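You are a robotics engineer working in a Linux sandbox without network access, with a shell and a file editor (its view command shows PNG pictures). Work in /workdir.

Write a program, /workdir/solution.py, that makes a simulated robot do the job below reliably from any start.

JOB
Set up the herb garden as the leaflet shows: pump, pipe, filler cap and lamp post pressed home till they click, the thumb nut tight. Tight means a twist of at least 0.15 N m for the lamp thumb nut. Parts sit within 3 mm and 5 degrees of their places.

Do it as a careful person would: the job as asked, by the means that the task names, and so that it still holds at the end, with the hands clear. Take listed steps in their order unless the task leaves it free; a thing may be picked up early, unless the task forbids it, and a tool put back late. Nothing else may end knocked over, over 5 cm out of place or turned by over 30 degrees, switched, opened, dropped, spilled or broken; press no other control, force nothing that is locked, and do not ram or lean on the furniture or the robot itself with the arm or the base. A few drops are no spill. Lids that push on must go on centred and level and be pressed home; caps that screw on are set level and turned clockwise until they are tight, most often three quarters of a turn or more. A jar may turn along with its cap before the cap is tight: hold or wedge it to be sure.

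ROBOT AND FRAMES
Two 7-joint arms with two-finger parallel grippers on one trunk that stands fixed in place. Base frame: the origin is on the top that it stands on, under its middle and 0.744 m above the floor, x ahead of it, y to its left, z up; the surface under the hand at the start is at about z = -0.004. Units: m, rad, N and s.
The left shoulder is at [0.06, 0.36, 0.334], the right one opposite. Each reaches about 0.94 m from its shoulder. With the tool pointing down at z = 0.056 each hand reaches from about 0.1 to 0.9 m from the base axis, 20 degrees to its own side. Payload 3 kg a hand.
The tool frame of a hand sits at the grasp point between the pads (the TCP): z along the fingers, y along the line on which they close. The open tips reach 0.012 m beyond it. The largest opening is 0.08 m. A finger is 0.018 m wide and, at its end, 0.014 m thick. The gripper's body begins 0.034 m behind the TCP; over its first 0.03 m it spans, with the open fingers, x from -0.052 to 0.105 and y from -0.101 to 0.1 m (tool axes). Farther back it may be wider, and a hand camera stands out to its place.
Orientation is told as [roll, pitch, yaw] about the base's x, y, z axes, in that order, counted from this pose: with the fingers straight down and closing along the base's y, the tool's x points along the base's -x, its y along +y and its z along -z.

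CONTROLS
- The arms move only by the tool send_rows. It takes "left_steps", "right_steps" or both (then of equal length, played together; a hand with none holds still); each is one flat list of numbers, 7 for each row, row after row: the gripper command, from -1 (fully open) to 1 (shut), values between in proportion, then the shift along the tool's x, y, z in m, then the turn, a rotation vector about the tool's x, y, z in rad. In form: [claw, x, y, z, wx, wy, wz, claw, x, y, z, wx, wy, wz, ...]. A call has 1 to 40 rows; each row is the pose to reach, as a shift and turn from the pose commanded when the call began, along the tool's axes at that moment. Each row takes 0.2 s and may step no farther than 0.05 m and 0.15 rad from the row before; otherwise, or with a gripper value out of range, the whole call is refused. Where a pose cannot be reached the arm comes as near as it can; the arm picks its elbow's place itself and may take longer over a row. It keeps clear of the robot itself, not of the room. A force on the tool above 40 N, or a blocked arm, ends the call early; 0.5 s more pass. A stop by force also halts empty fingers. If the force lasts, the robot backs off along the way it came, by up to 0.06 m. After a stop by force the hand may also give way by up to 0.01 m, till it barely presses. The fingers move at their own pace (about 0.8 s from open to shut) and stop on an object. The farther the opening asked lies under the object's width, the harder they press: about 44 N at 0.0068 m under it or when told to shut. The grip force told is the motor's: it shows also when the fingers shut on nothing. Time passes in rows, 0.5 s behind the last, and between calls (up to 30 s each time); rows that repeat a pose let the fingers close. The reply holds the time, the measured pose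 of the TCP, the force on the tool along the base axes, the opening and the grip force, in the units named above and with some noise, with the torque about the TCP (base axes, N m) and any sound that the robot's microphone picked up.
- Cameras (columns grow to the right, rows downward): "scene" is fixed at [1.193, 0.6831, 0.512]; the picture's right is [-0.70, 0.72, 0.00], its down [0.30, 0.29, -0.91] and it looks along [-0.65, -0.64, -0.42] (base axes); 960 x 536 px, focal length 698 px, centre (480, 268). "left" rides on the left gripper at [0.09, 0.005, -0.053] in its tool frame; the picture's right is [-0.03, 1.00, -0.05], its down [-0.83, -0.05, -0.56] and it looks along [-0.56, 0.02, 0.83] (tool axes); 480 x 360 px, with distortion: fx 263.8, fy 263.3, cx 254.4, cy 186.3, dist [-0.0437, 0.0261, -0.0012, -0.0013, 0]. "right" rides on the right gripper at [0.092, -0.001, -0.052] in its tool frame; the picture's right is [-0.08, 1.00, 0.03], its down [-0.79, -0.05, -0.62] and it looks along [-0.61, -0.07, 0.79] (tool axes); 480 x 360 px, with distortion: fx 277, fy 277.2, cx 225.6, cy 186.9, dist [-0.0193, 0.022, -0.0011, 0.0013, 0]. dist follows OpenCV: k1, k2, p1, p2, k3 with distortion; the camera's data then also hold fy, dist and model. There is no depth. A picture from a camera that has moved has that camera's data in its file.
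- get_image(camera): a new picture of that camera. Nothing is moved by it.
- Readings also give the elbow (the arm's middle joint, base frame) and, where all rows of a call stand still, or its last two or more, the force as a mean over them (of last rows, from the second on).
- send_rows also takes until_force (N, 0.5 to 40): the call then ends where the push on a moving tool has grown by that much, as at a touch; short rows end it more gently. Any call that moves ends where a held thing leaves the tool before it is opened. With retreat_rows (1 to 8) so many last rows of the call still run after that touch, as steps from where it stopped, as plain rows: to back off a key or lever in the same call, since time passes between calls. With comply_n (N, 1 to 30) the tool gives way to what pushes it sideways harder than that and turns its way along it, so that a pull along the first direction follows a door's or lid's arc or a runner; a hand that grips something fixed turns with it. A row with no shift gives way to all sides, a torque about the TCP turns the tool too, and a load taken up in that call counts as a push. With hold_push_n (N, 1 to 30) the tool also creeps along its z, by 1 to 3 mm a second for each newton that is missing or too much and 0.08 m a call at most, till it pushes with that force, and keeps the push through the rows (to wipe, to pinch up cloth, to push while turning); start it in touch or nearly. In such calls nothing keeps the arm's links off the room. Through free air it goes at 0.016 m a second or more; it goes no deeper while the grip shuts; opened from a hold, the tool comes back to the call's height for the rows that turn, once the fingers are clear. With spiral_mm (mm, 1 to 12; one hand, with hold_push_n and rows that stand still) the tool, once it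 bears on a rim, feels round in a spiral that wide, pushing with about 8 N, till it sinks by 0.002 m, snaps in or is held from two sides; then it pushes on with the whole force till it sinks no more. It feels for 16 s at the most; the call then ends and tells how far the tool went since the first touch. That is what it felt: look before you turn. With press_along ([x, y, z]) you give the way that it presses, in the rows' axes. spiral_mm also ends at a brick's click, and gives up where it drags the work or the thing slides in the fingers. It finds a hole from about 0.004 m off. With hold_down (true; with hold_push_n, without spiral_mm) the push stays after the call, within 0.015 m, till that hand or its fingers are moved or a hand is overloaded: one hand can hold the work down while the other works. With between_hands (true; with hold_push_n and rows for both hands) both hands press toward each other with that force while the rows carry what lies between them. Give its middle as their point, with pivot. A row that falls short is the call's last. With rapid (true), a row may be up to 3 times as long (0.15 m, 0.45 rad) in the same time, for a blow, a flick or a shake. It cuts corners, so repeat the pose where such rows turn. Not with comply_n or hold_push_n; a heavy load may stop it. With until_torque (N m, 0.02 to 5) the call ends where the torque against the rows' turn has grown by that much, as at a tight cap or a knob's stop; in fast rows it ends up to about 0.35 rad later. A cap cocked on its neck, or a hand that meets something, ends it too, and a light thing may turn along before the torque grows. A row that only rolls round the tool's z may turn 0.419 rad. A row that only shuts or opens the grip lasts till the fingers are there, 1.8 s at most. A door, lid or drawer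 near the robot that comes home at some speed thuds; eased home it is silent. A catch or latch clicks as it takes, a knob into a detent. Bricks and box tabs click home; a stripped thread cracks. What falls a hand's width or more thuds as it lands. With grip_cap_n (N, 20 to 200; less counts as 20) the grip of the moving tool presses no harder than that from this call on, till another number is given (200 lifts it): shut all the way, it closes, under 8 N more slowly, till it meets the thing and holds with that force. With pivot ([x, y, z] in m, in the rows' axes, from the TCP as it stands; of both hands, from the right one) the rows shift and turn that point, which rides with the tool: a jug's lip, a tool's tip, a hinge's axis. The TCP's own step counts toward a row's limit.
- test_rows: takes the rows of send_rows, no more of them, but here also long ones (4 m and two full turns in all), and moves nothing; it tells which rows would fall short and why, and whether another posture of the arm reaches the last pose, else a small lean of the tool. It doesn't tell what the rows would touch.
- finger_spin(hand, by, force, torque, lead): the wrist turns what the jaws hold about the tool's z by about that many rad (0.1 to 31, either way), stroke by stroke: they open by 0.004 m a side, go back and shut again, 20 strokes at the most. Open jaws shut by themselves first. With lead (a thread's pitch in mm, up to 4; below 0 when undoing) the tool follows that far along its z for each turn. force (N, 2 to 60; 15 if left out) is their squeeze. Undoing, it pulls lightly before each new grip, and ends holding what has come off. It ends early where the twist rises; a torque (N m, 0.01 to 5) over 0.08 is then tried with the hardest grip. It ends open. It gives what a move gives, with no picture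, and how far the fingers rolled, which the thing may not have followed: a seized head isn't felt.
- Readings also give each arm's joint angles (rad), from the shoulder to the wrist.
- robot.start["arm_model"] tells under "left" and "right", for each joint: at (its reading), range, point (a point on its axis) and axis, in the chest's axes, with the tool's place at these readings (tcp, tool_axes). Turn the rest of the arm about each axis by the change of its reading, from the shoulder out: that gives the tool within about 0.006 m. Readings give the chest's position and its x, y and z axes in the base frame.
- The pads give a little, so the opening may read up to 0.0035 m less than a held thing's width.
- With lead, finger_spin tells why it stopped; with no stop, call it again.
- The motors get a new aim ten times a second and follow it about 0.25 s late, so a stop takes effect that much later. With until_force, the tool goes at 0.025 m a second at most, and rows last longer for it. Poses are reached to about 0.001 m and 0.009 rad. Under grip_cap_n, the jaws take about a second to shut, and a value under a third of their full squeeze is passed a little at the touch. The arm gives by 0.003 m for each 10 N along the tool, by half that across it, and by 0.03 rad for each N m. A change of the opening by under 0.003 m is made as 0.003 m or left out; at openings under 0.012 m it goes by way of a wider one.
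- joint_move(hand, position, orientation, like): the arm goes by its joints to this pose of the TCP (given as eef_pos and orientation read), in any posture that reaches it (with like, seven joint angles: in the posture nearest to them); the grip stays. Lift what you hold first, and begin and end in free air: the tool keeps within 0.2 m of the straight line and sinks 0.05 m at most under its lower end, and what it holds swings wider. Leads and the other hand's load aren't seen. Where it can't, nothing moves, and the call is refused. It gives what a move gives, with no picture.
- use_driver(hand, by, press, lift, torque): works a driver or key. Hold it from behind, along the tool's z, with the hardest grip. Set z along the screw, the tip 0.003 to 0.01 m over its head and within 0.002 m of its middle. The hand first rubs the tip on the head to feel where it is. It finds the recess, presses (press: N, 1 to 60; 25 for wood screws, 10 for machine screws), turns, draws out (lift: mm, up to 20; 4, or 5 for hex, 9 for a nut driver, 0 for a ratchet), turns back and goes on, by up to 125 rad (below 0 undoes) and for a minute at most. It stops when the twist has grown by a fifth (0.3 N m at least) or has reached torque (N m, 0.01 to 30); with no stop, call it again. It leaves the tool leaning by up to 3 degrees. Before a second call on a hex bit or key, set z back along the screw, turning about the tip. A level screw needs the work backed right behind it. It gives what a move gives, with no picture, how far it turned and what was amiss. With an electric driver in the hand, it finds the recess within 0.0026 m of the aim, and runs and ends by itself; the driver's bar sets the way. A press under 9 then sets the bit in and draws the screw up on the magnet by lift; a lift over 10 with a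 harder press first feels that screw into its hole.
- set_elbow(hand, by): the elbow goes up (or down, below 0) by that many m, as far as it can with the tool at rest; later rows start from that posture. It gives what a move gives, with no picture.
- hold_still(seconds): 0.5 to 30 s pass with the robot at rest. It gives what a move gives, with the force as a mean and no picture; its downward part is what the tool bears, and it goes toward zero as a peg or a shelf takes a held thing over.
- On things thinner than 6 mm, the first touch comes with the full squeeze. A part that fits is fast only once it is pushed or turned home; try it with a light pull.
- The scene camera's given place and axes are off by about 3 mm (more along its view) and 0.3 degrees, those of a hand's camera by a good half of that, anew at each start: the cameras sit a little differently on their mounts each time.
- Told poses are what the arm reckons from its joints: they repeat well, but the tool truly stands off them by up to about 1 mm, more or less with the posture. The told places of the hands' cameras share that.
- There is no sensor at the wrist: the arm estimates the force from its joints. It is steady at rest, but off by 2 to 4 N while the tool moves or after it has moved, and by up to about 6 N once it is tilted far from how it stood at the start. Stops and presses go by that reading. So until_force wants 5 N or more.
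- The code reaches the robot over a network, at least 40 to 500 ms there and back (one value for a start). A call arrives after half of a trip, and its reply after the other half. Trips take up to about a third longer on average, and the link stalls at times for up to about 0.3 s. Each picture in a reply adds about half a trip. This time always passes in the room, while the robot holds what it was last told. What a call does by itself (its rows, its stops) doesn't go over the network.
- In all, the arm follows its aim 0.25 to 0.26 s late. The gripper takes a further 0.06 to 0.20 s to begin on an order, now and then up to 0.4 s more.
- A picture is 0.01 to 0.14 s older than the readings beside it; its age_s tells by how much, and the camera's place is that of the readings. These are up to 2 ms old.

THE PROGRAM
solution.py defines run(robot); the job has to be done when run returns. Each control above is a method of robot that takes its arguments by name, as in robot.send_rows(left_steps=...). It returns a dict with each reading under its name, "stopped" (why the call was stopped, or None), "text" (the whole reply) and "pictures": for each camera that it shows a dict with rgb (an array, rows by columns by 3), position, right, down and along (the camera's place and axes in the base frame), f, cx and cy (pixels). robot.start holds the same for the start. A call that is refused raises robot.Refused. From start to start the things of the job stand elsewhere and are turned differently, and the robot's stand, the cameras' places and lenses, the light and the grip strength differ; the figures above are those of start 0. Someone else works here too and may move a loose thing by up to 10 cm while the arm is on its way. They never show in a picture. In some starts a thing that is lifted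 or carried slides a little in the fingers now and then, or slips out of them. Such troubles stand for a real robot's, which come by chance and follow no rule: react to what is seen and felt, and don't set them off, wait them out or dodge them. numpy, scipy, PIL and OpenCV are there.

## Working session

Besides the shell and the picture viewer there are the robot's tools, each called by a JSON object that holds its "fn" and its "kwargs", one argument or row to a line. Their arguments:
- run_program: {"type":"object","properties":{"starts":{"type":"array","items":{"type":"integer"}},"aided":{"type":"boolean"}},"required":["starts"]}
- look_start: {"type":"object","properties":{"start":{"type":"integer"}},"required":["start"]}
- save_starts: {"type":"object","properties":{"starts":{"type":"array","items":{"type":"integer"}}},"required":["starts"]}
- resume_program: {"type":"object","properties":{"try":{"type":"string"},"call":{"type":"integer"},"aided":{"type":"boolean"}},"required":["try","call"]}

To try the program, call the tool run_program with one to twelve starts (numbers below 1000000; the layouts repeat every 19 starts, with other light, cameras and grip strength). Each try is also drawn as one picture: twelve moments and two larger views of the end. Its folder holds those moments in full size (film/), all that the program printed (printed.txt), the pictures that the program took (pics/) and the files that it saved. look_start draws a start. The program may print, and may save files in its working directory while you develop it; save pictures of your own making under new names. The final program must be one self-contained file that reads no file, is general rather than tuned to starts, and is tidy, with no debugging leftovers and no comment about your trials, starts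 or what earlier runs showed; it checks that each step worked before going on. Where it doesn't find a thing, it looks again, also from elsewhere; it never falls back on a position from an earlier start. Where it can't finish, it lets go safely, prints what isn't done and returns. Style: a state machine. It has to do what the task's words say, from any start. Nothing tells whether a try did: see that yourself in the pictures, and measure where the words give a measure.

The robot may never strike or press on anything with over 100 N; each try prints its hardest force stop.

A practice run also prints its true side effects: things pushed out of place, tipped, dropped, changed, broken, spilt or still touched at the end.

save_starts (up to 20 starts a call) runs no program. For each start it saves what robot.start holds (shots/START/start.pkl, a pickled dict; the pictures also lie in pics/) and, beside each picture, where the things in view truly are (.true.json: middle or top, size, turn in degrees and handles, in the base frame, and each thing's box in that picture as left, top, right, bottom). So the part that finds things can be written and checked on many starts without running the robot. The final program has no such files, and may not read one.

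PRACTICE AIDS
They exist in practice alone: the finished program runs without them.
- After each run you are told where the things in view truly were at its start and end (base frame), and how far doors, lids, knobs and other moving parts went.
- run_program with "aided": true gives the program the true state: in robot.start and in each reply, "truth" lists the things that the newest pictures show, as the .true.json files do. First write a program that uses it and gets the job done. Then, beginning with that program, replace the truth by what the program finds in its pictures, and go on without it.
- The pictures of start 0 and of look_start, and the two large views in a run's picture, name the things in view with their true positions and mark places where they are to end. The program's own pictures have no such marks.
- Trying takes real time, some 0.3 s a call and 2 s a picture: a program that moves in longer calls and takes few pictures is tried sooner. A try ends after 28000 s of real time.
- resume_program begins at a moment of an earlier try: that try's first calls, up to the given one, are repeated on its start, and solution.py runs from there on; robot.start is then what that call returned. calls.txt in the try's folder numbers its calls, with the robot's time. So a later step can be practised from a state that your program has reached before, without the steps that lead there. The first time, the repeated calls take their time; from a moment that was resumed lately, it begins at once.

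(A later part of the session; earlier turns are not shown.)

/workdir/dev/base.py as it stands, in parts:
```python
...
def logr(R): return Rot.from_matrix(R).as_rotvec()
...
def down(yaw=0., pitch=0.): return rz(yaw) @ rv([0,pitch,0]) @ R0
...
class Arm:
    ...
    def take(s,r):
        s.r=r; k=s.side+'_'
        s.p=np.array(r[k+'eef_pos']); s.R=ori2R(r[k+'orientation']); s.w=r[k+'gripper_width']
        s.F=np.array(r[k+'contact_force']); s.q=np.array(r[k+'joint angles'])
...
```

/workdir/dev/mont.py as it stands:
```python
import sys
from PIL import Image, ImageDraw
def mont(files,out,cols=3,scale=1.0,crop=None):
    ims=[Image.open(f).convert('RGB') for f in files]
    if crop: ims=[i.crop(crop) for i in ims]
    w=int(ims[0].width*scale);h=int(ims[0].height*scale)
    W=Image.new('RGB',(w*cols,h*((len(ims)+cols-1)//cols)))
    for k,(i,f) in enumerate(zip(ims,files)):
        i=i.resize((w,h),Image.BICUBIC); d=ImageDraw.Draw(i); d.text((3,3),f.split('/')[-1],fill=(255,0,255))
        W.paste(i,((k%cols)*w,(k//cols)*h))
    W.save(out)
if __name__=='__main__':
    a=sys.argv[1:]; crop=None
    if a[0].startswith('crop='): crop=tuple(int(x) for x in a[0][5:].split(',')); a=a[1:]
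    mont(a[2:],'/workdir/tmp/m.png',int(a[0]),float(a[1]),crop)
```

View /workdir/tmp/m.png

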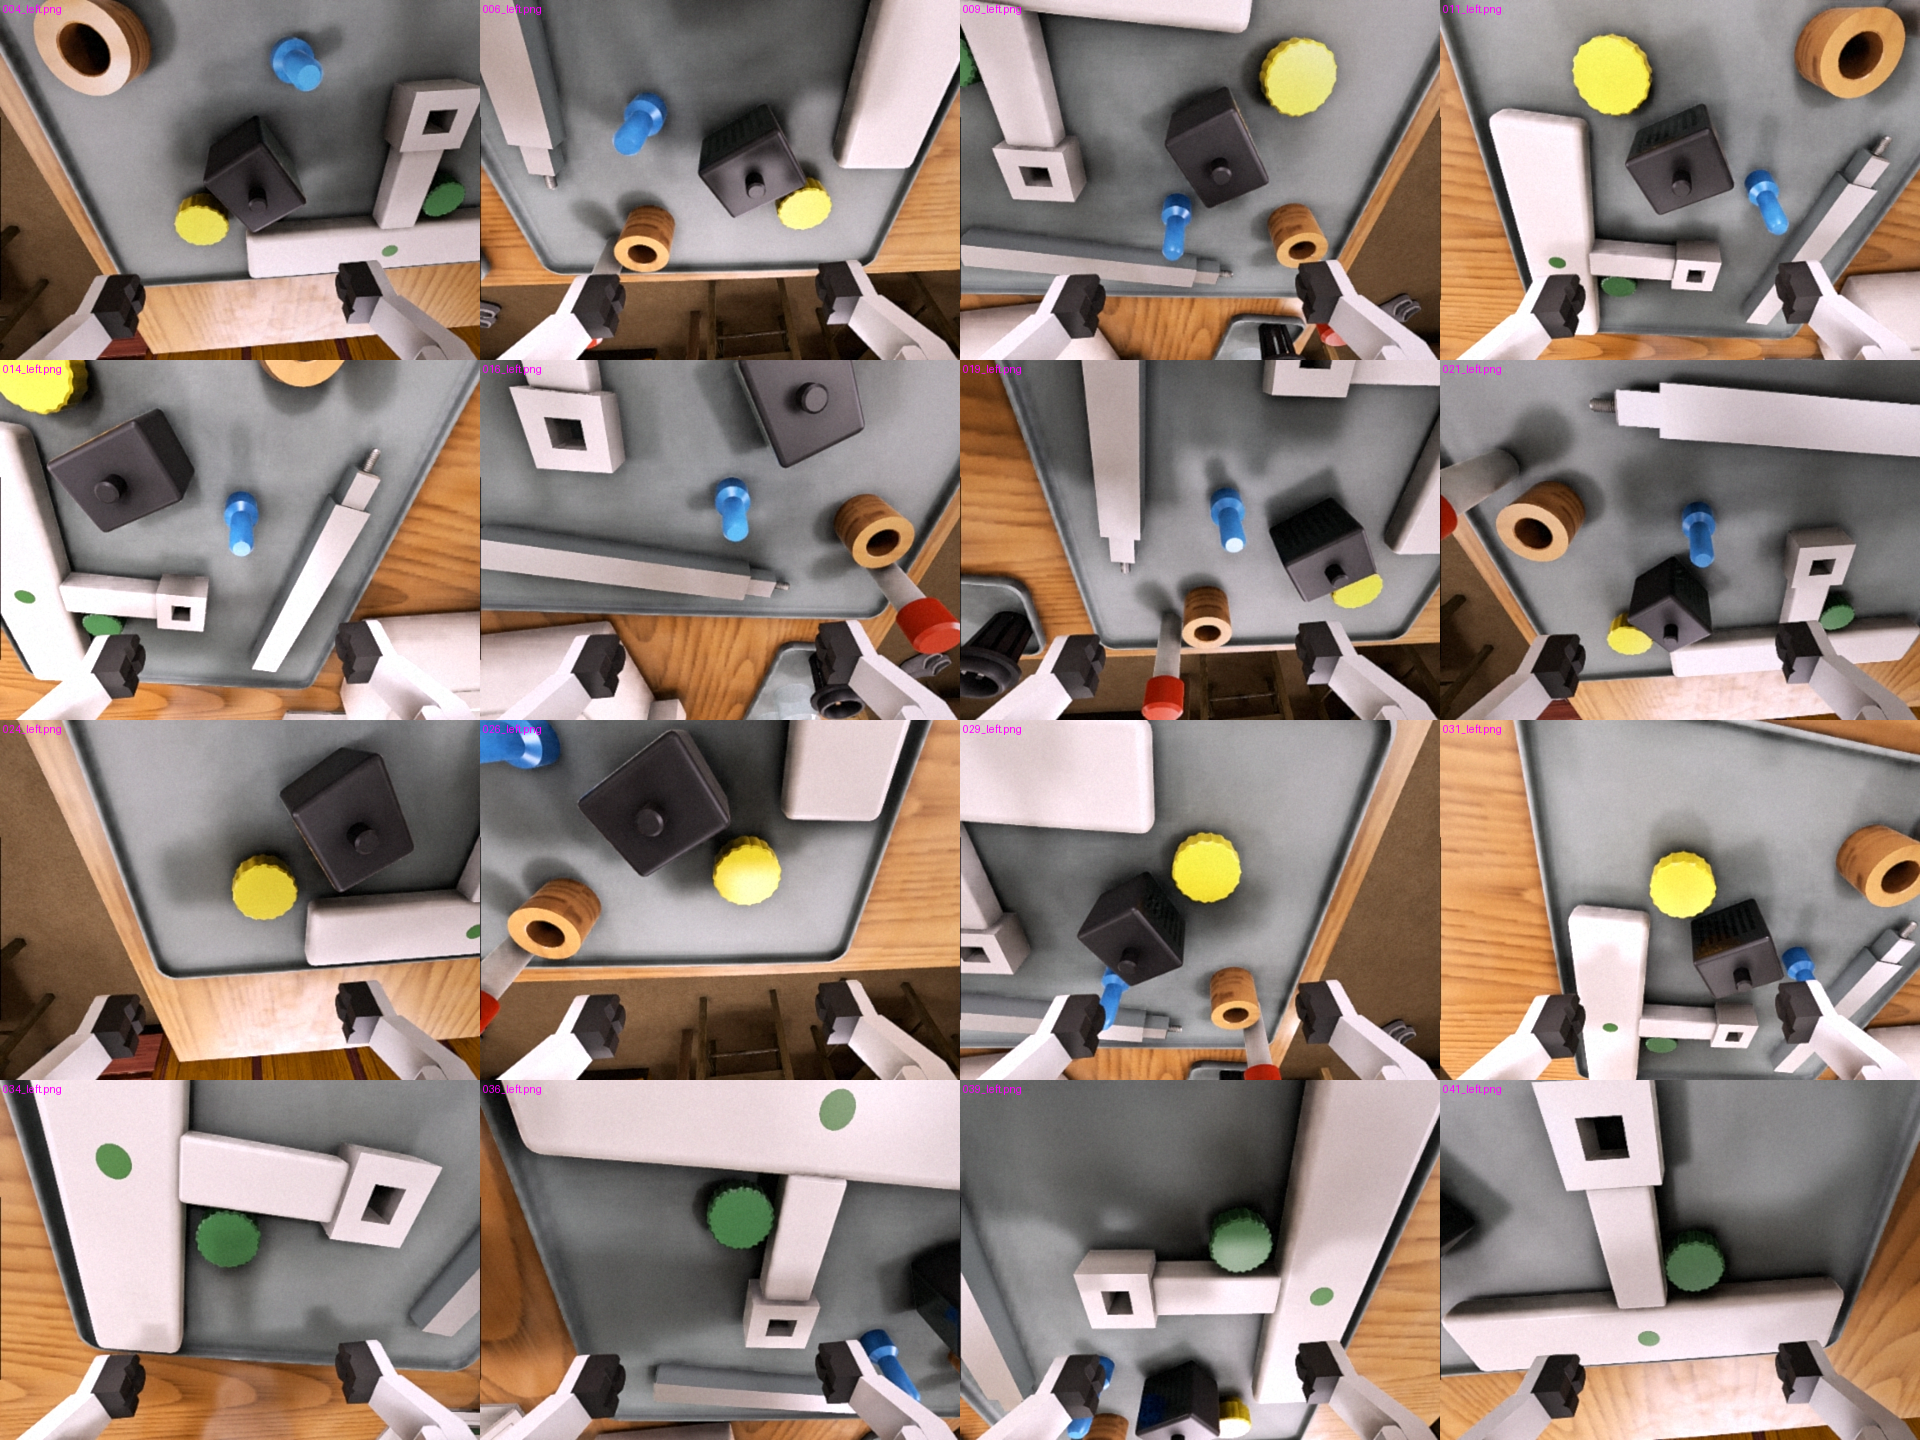

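```bash
cd /workdir; python3 dev/mont.py 4 1 $(ls runs/004_start0/pics/*left.png | sed -n '26,27p;30,31p;34,45p'); python3 - <<'EOF'
import pickle
V=pickle.load(open('/workdir/runs/004_start0/views.pkl','rb'))
T={}
for v in V:
    for t in v['truth'] or []:
        t=dict(t); t.pop('box',None); T[t['name']]=t
for t in T.values(): print(t)
EOF
cp tmp/m.png tmp/m1.png;  python3 dev/mont.py 4 1 $(ls runs/004_start0/pics/*right.png | sed -n '2,13p')
```

```text
{'name': 'herb garden tank', 'centre': [0.446, 0.039, 0.038], 'size': [0.294, 0.166, 0.084], 'yaw': -81.0, 'tilt': 0, 'foot_top_z': [-0.004, 0.08]}
{'name': 'planting deck', 'centre': [0.511, -0.349, 0.015], 'size': [0.279, 0.119, 0.03], 'yaw': 2.0, 'tilt': 0, 'foot_top_z': [0.0, 0.03]}
{'name': 'net pot', 'centre': [0.68, 0.13, 0.026], 'size': [0.052, 0.05, 0.052], 'yaw': -18.0, 'tilt': 0, 'foot_top_z': [0.0, 0.052]}
{'name': 'seed plug', 'centre': [0.239, -0.25, 0.027], 'corners': [[0.245, -0.265, 0.058], [0.255, -0.254, 0.058], [0.233, -0.235, 0.058], [0.224, -0.246, 0.058]], 'top_z': 0.058}
{'name': 'sprouting dome', 'centre': [0.659, 0.055, 0.02], 'size': [0.049, 0.049, 0.039], 'yaw': -171.0, 'tilt': 0, 'foot_top_z': [0.0, 0.039]}
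{'name': 'water gauge', 'centre': [0.684, 0.265, 0.039], 'size': [0.026, 0.026, 0.078], 'yaw': -168.0, 'tilt': 0, 'foot_top_z': [0.0, 0.078]}
{'name': 'grow lamp', 'centre': [0.501, 0.406, 0.011], 'size': [0.224, 0.148, 0.022], 'yaw': 177.0, 'tilt': 0, 'foot_top_z': [0.0, 0.023]}
```

View /workdir/tmp/m1.png

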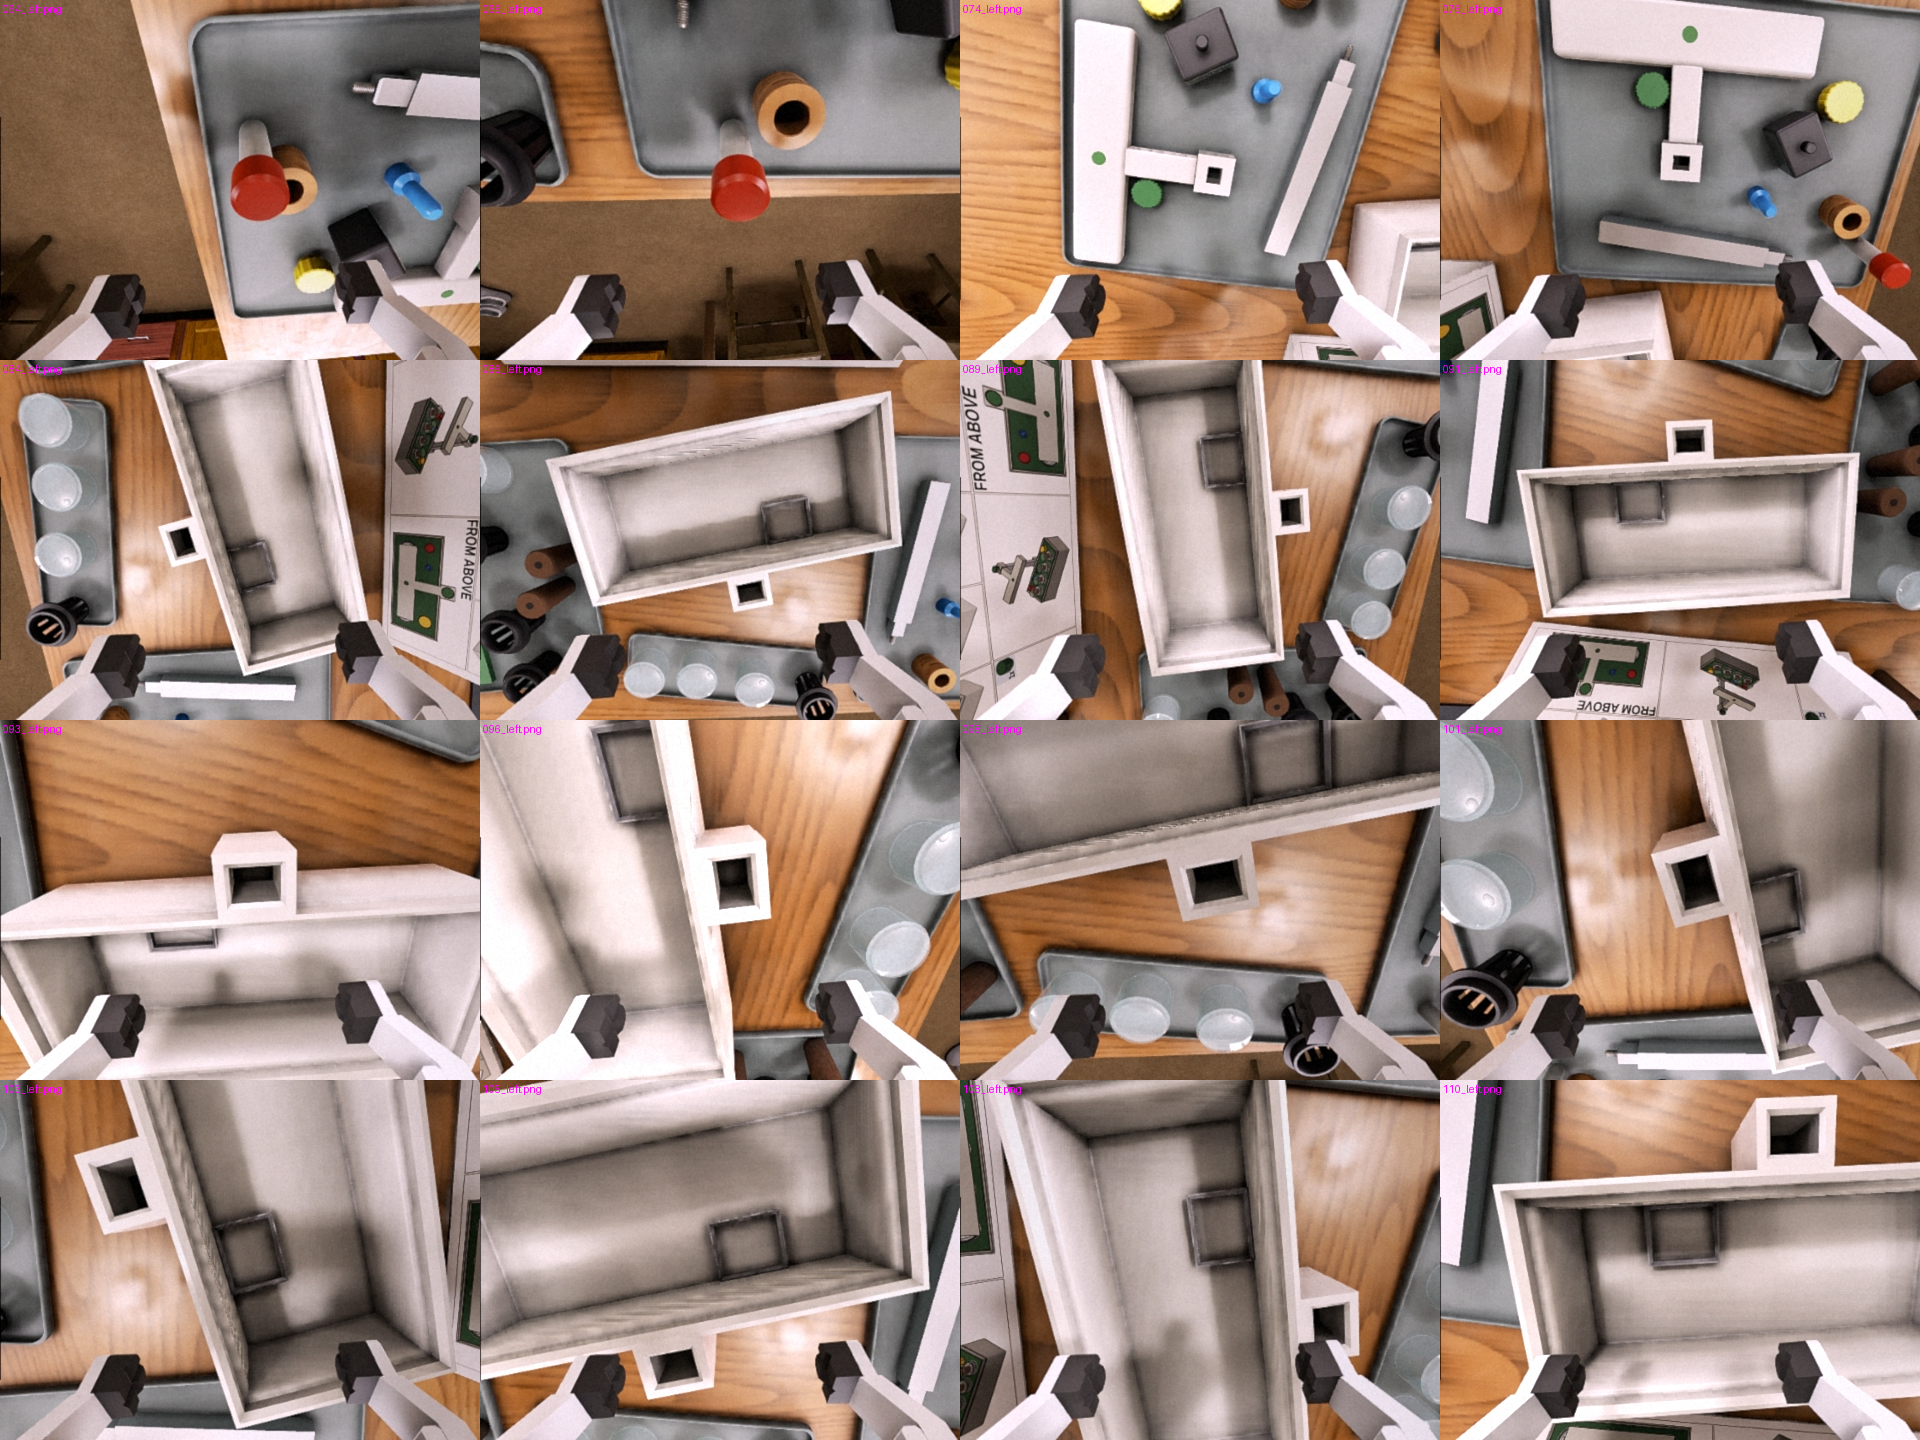

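View /workdir/tmp/m.png

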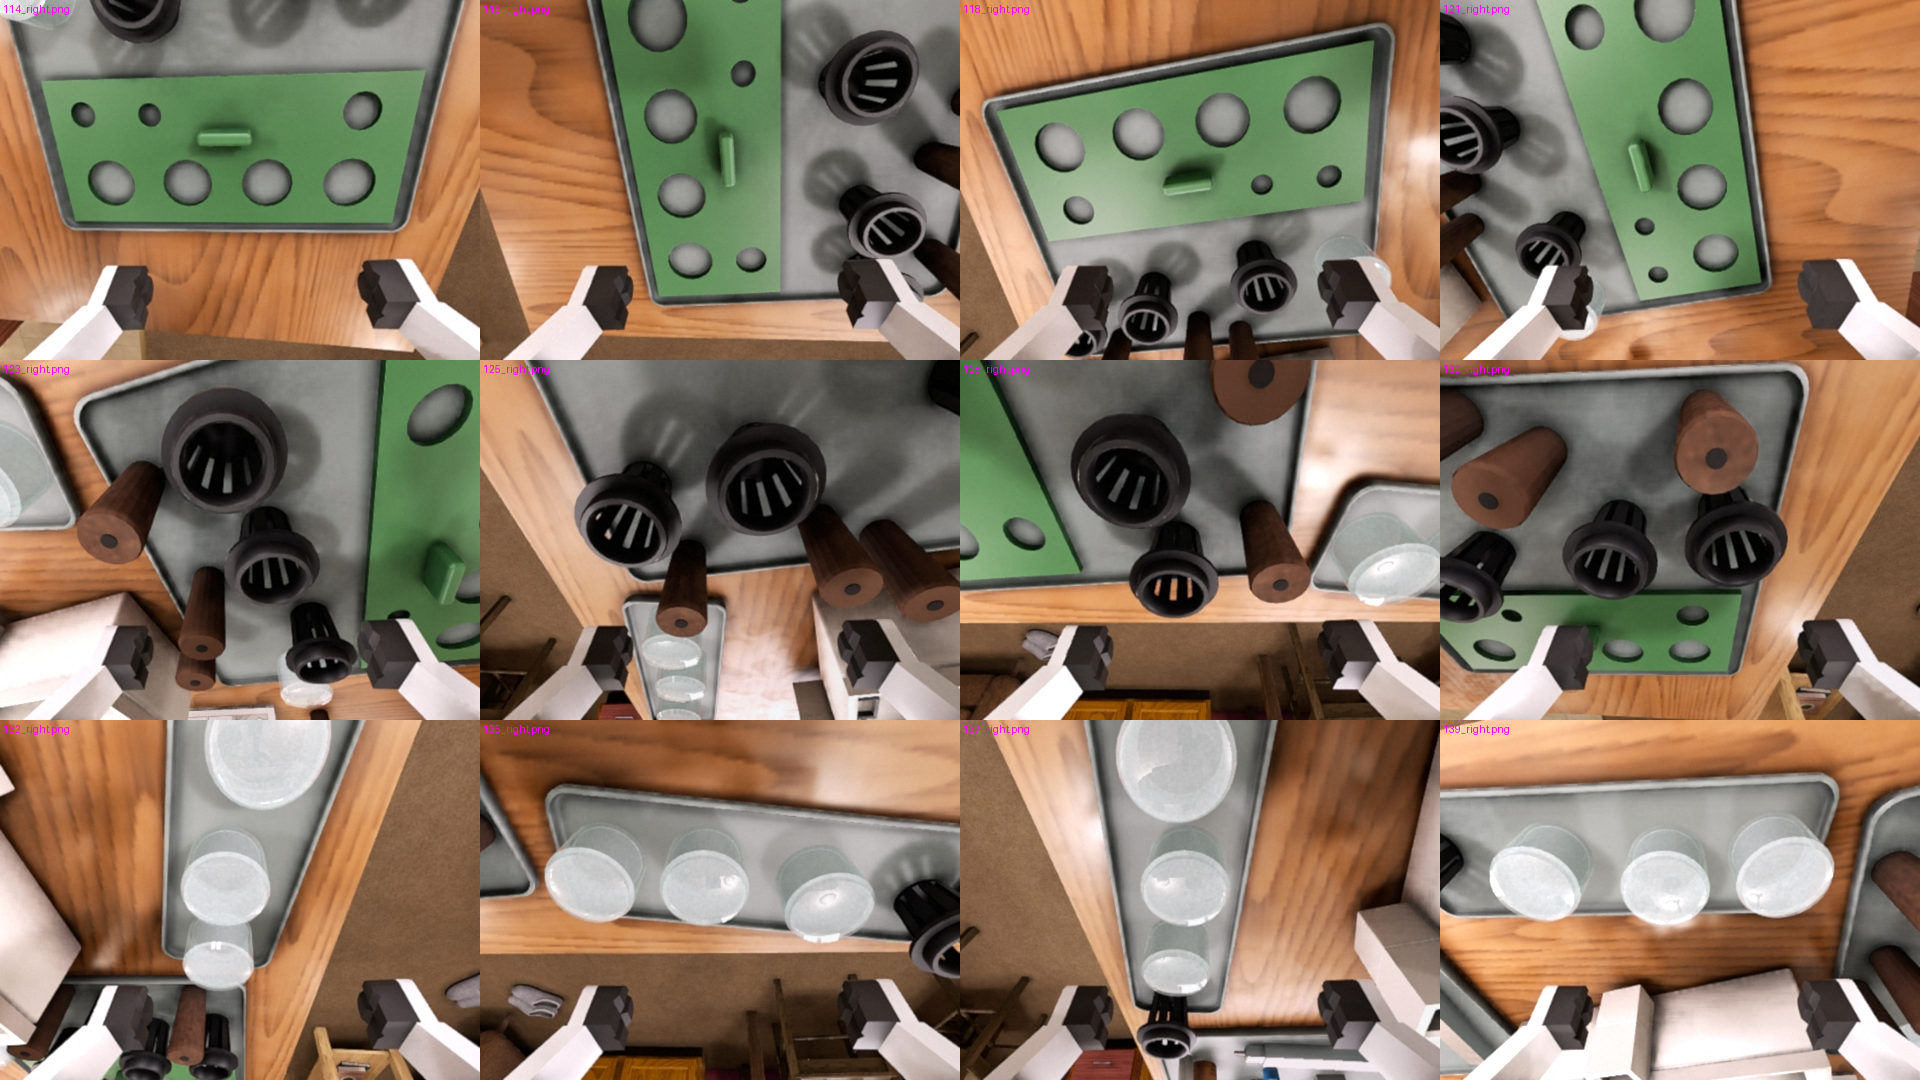

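```bash
cd /workdir; cat >> dev/base.py <<'EOF'
def move2(A,T,step=0.045,turn=0.14,hold=0,**kw):
    D={}
    for k,(p,R) in T.items():
        a=A[k]; D[k]=np.r_[a.cR.T@(np.array(p)-a.cp), logr(a.cR.T@R)]
    n=max(max(1,int(np.ceil(max(np.linalg.norm(d[:3])/step,np.linalg.norm(d[3:])/turn)))) for d in D.values())
    args={k+'_steps':[float(x) for i in list(range(1,n+1))+[n]*hold for x in np.r_[A[k].claw,d*i/n]] for k,d in D.items()}
    r=a.robot.send_rows(**args,**kw)
    for k,(p,R) in T.items():
        a=A[k]; a.take(r); p=np.array(p,float)
        print(k,'n',n,'t',r['clock'],r['stopped'],'err',((a.p-p)*1000).round(1),(logr(a.R@R.T)*1000).round(0),a.F)
        if r['stopped'] or np.linalg.norm(a.p-p)>0.006: a.cp=a.p.copy(); a.cR=a.R.copy()
        else: a.cp=p; a.cR=R
    return r
EOF
cat > dev/e3.py <<'EOF'
def run(robot):
    A={k:Arm(robot,k) for k in('left','right')}
    out=[]; t0=time.time()
    def snap(side,name):
        r=robot.get_image(camera=side); a=A.get(side,A['left'])
        out.append(dict(name=name,side=side,pic=r['pictures'][side],p=a.p,R=a.R,w=a.w))
    z=0.33
    for l,r in [((0.45,0.38),(0.48,-0.20)),((0.72,0.38),(0.72,-0.17)),((0.72,0.10),(0.72,-0.45)),((0.48,0.10),(0.42,-0.45))]:
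        move2(A,{'left':(list(l)+[z],down(0,0.45)),'right':(list(r)+[z],down(0,0.45))},step=0.08,turn=0.25,rapid=True,hold=1)
        snap('left','survey'); snap('right','survey')
        if len(out)==4: snap('scene','scene')
    pickle.dump(dict(start=robot.start,views=out),open('views.pkl','wb'))
    print(time.time()-t0)
EOF
cat dev/base.py dev/e3.py > solution.py; python3 - <<'EOF'
import json,numpy as np
for s in range(19):
    T=json.load(open(f'/workdir/shots/{s}/pics/000_scene.true.json'))['things']
    r=sorted((round(min(np.hypot(t['centre'][0]-.06,t['centre'][1]-y) for y in(.36,-.36)),3),t['name'],t['centre'][:2]) for t in T)
    print(s,[(float(a),b,c) for a,b,c in r[:2]+r[-1:]])
EOF
```

```text
0 [(0.21, 'seed plug', [0.239, -0.25]), (0.347, 'sprouting dome', [0.383, -0.234]), (0.677, 'sprouting dome', [0.642, -0.015])]
1 [(0.262, 'sprouting dome', [0.301, -0.258]), (0.296, 'seed plug', [0.301, -0.188]), (0.693, 'water gauge', [0.716, 0.138])]
2 [(0.295, 'sprouting dome', [0.35, -0.415]), (0.358, 'seed plug', [0.418, -0.358]), (0.74, 'net pot', [0.732, -0.05])]
3 [(0.287, 'sprouting dome', [0.345, -0.328]), (0.3, 'seed plug', [0.31, -0.195]), (0.658, 'sprouting dome', [0.626, -0.025])]
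4 [(0.273, 'net pot', [0.32, -0.276]), (0.287, 'seed plug', [0.284, -0.181]), (0.653, 'water gauge', [0.666, 0.116])]
5 [(0.204, 'seed plug', [0.244, -0.273]), (0.319, 'grow lamp', [0.379, 0.346]), (0.641, 'net pot', [0.612, -0.034])]
6 [(0.199, 'seed plug', [0.228, -0.254]), (0.262, 'net pot', [0.311, -0.284]), (0.628, 'sprouting dome', [0.589, -0.021])]
7 [(0.346, 'seed plug', [0.4, -0.294]), (0.424, 'net pot', [0.484, -0.37]), (0.737, 'water gauge', [0.735, 0.065])]
8 [(0.287, 'net pot', [0.346, -0.385]), (0.293, 'seed plug', [0.319, -0.223]), (0.733, 'water gauge', [0.748, 0.106])]
9 [(0.384, 'seed plug', [0.406, -0.193]), (0.416, 'sprouting dome', [0.472, -0.301]), (0.692, 'net pot', [0.679, -0.05])]
10 [(0.379, 'grow lamp', [0.436, 0.316]), (0.409, 'net pot', [0.467, -0.324]), (0.717, 'sprouting dome', [0.691, -0.02])]
11 [(0.397, 'seed plug', [0.43, -0.215]), (0.41, 'grow lamp', [0.47, 0.357]), (0.74, 'sprouting dome', [0.712, -0.01])]
12 [(0.275, 'seed plug', [0.335, -0.357]), (0.306, 'sprouting dome', [0.353, -0.448]), (0.687, 'sprouting dome', [0.661, -0.027])]
13 [(0.394, 'sprouting dome', [0.453, -0.336]), (0.402, 'grow lamp', [0.462, 0.377]), (0.754, 'sprouting dome', [0.794, -0.186])]
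14 [(0.416, 'net pot', [0.472, -0.306]), (0.42, 'seed plug', [0.455, -0.216]), (0.702, 'sprouting dome', [0.667, -0.008])]
15 [(0.374, 'grow lamp', [0.433, 0.39]), (0.401, 'sprouting dome', [0.452, -0.274]), (0.702, 'sprouting dome', [0.744, -0.201])]
16 [(0.224, 'sprouting dome', [0.275, -0.297]), (0.28, 'seed plug', [0.303, -0.221]), (0.709, 'water gauge', [0.747, 0.185])]
17 [(0.294, 'seed plug', [0.295, -0.183]), (0.352, 'net pot', [0.393, -0.247]), (0.697, 'sprouting dome', [0.675, 0.031])]
18 [(0.413, 'grow lamp', [0.473, 0.359]), (0.421, 'seed plug', [0.43, -0.16]), (0.712, 'net pot', [0.722, -0.098])]
```

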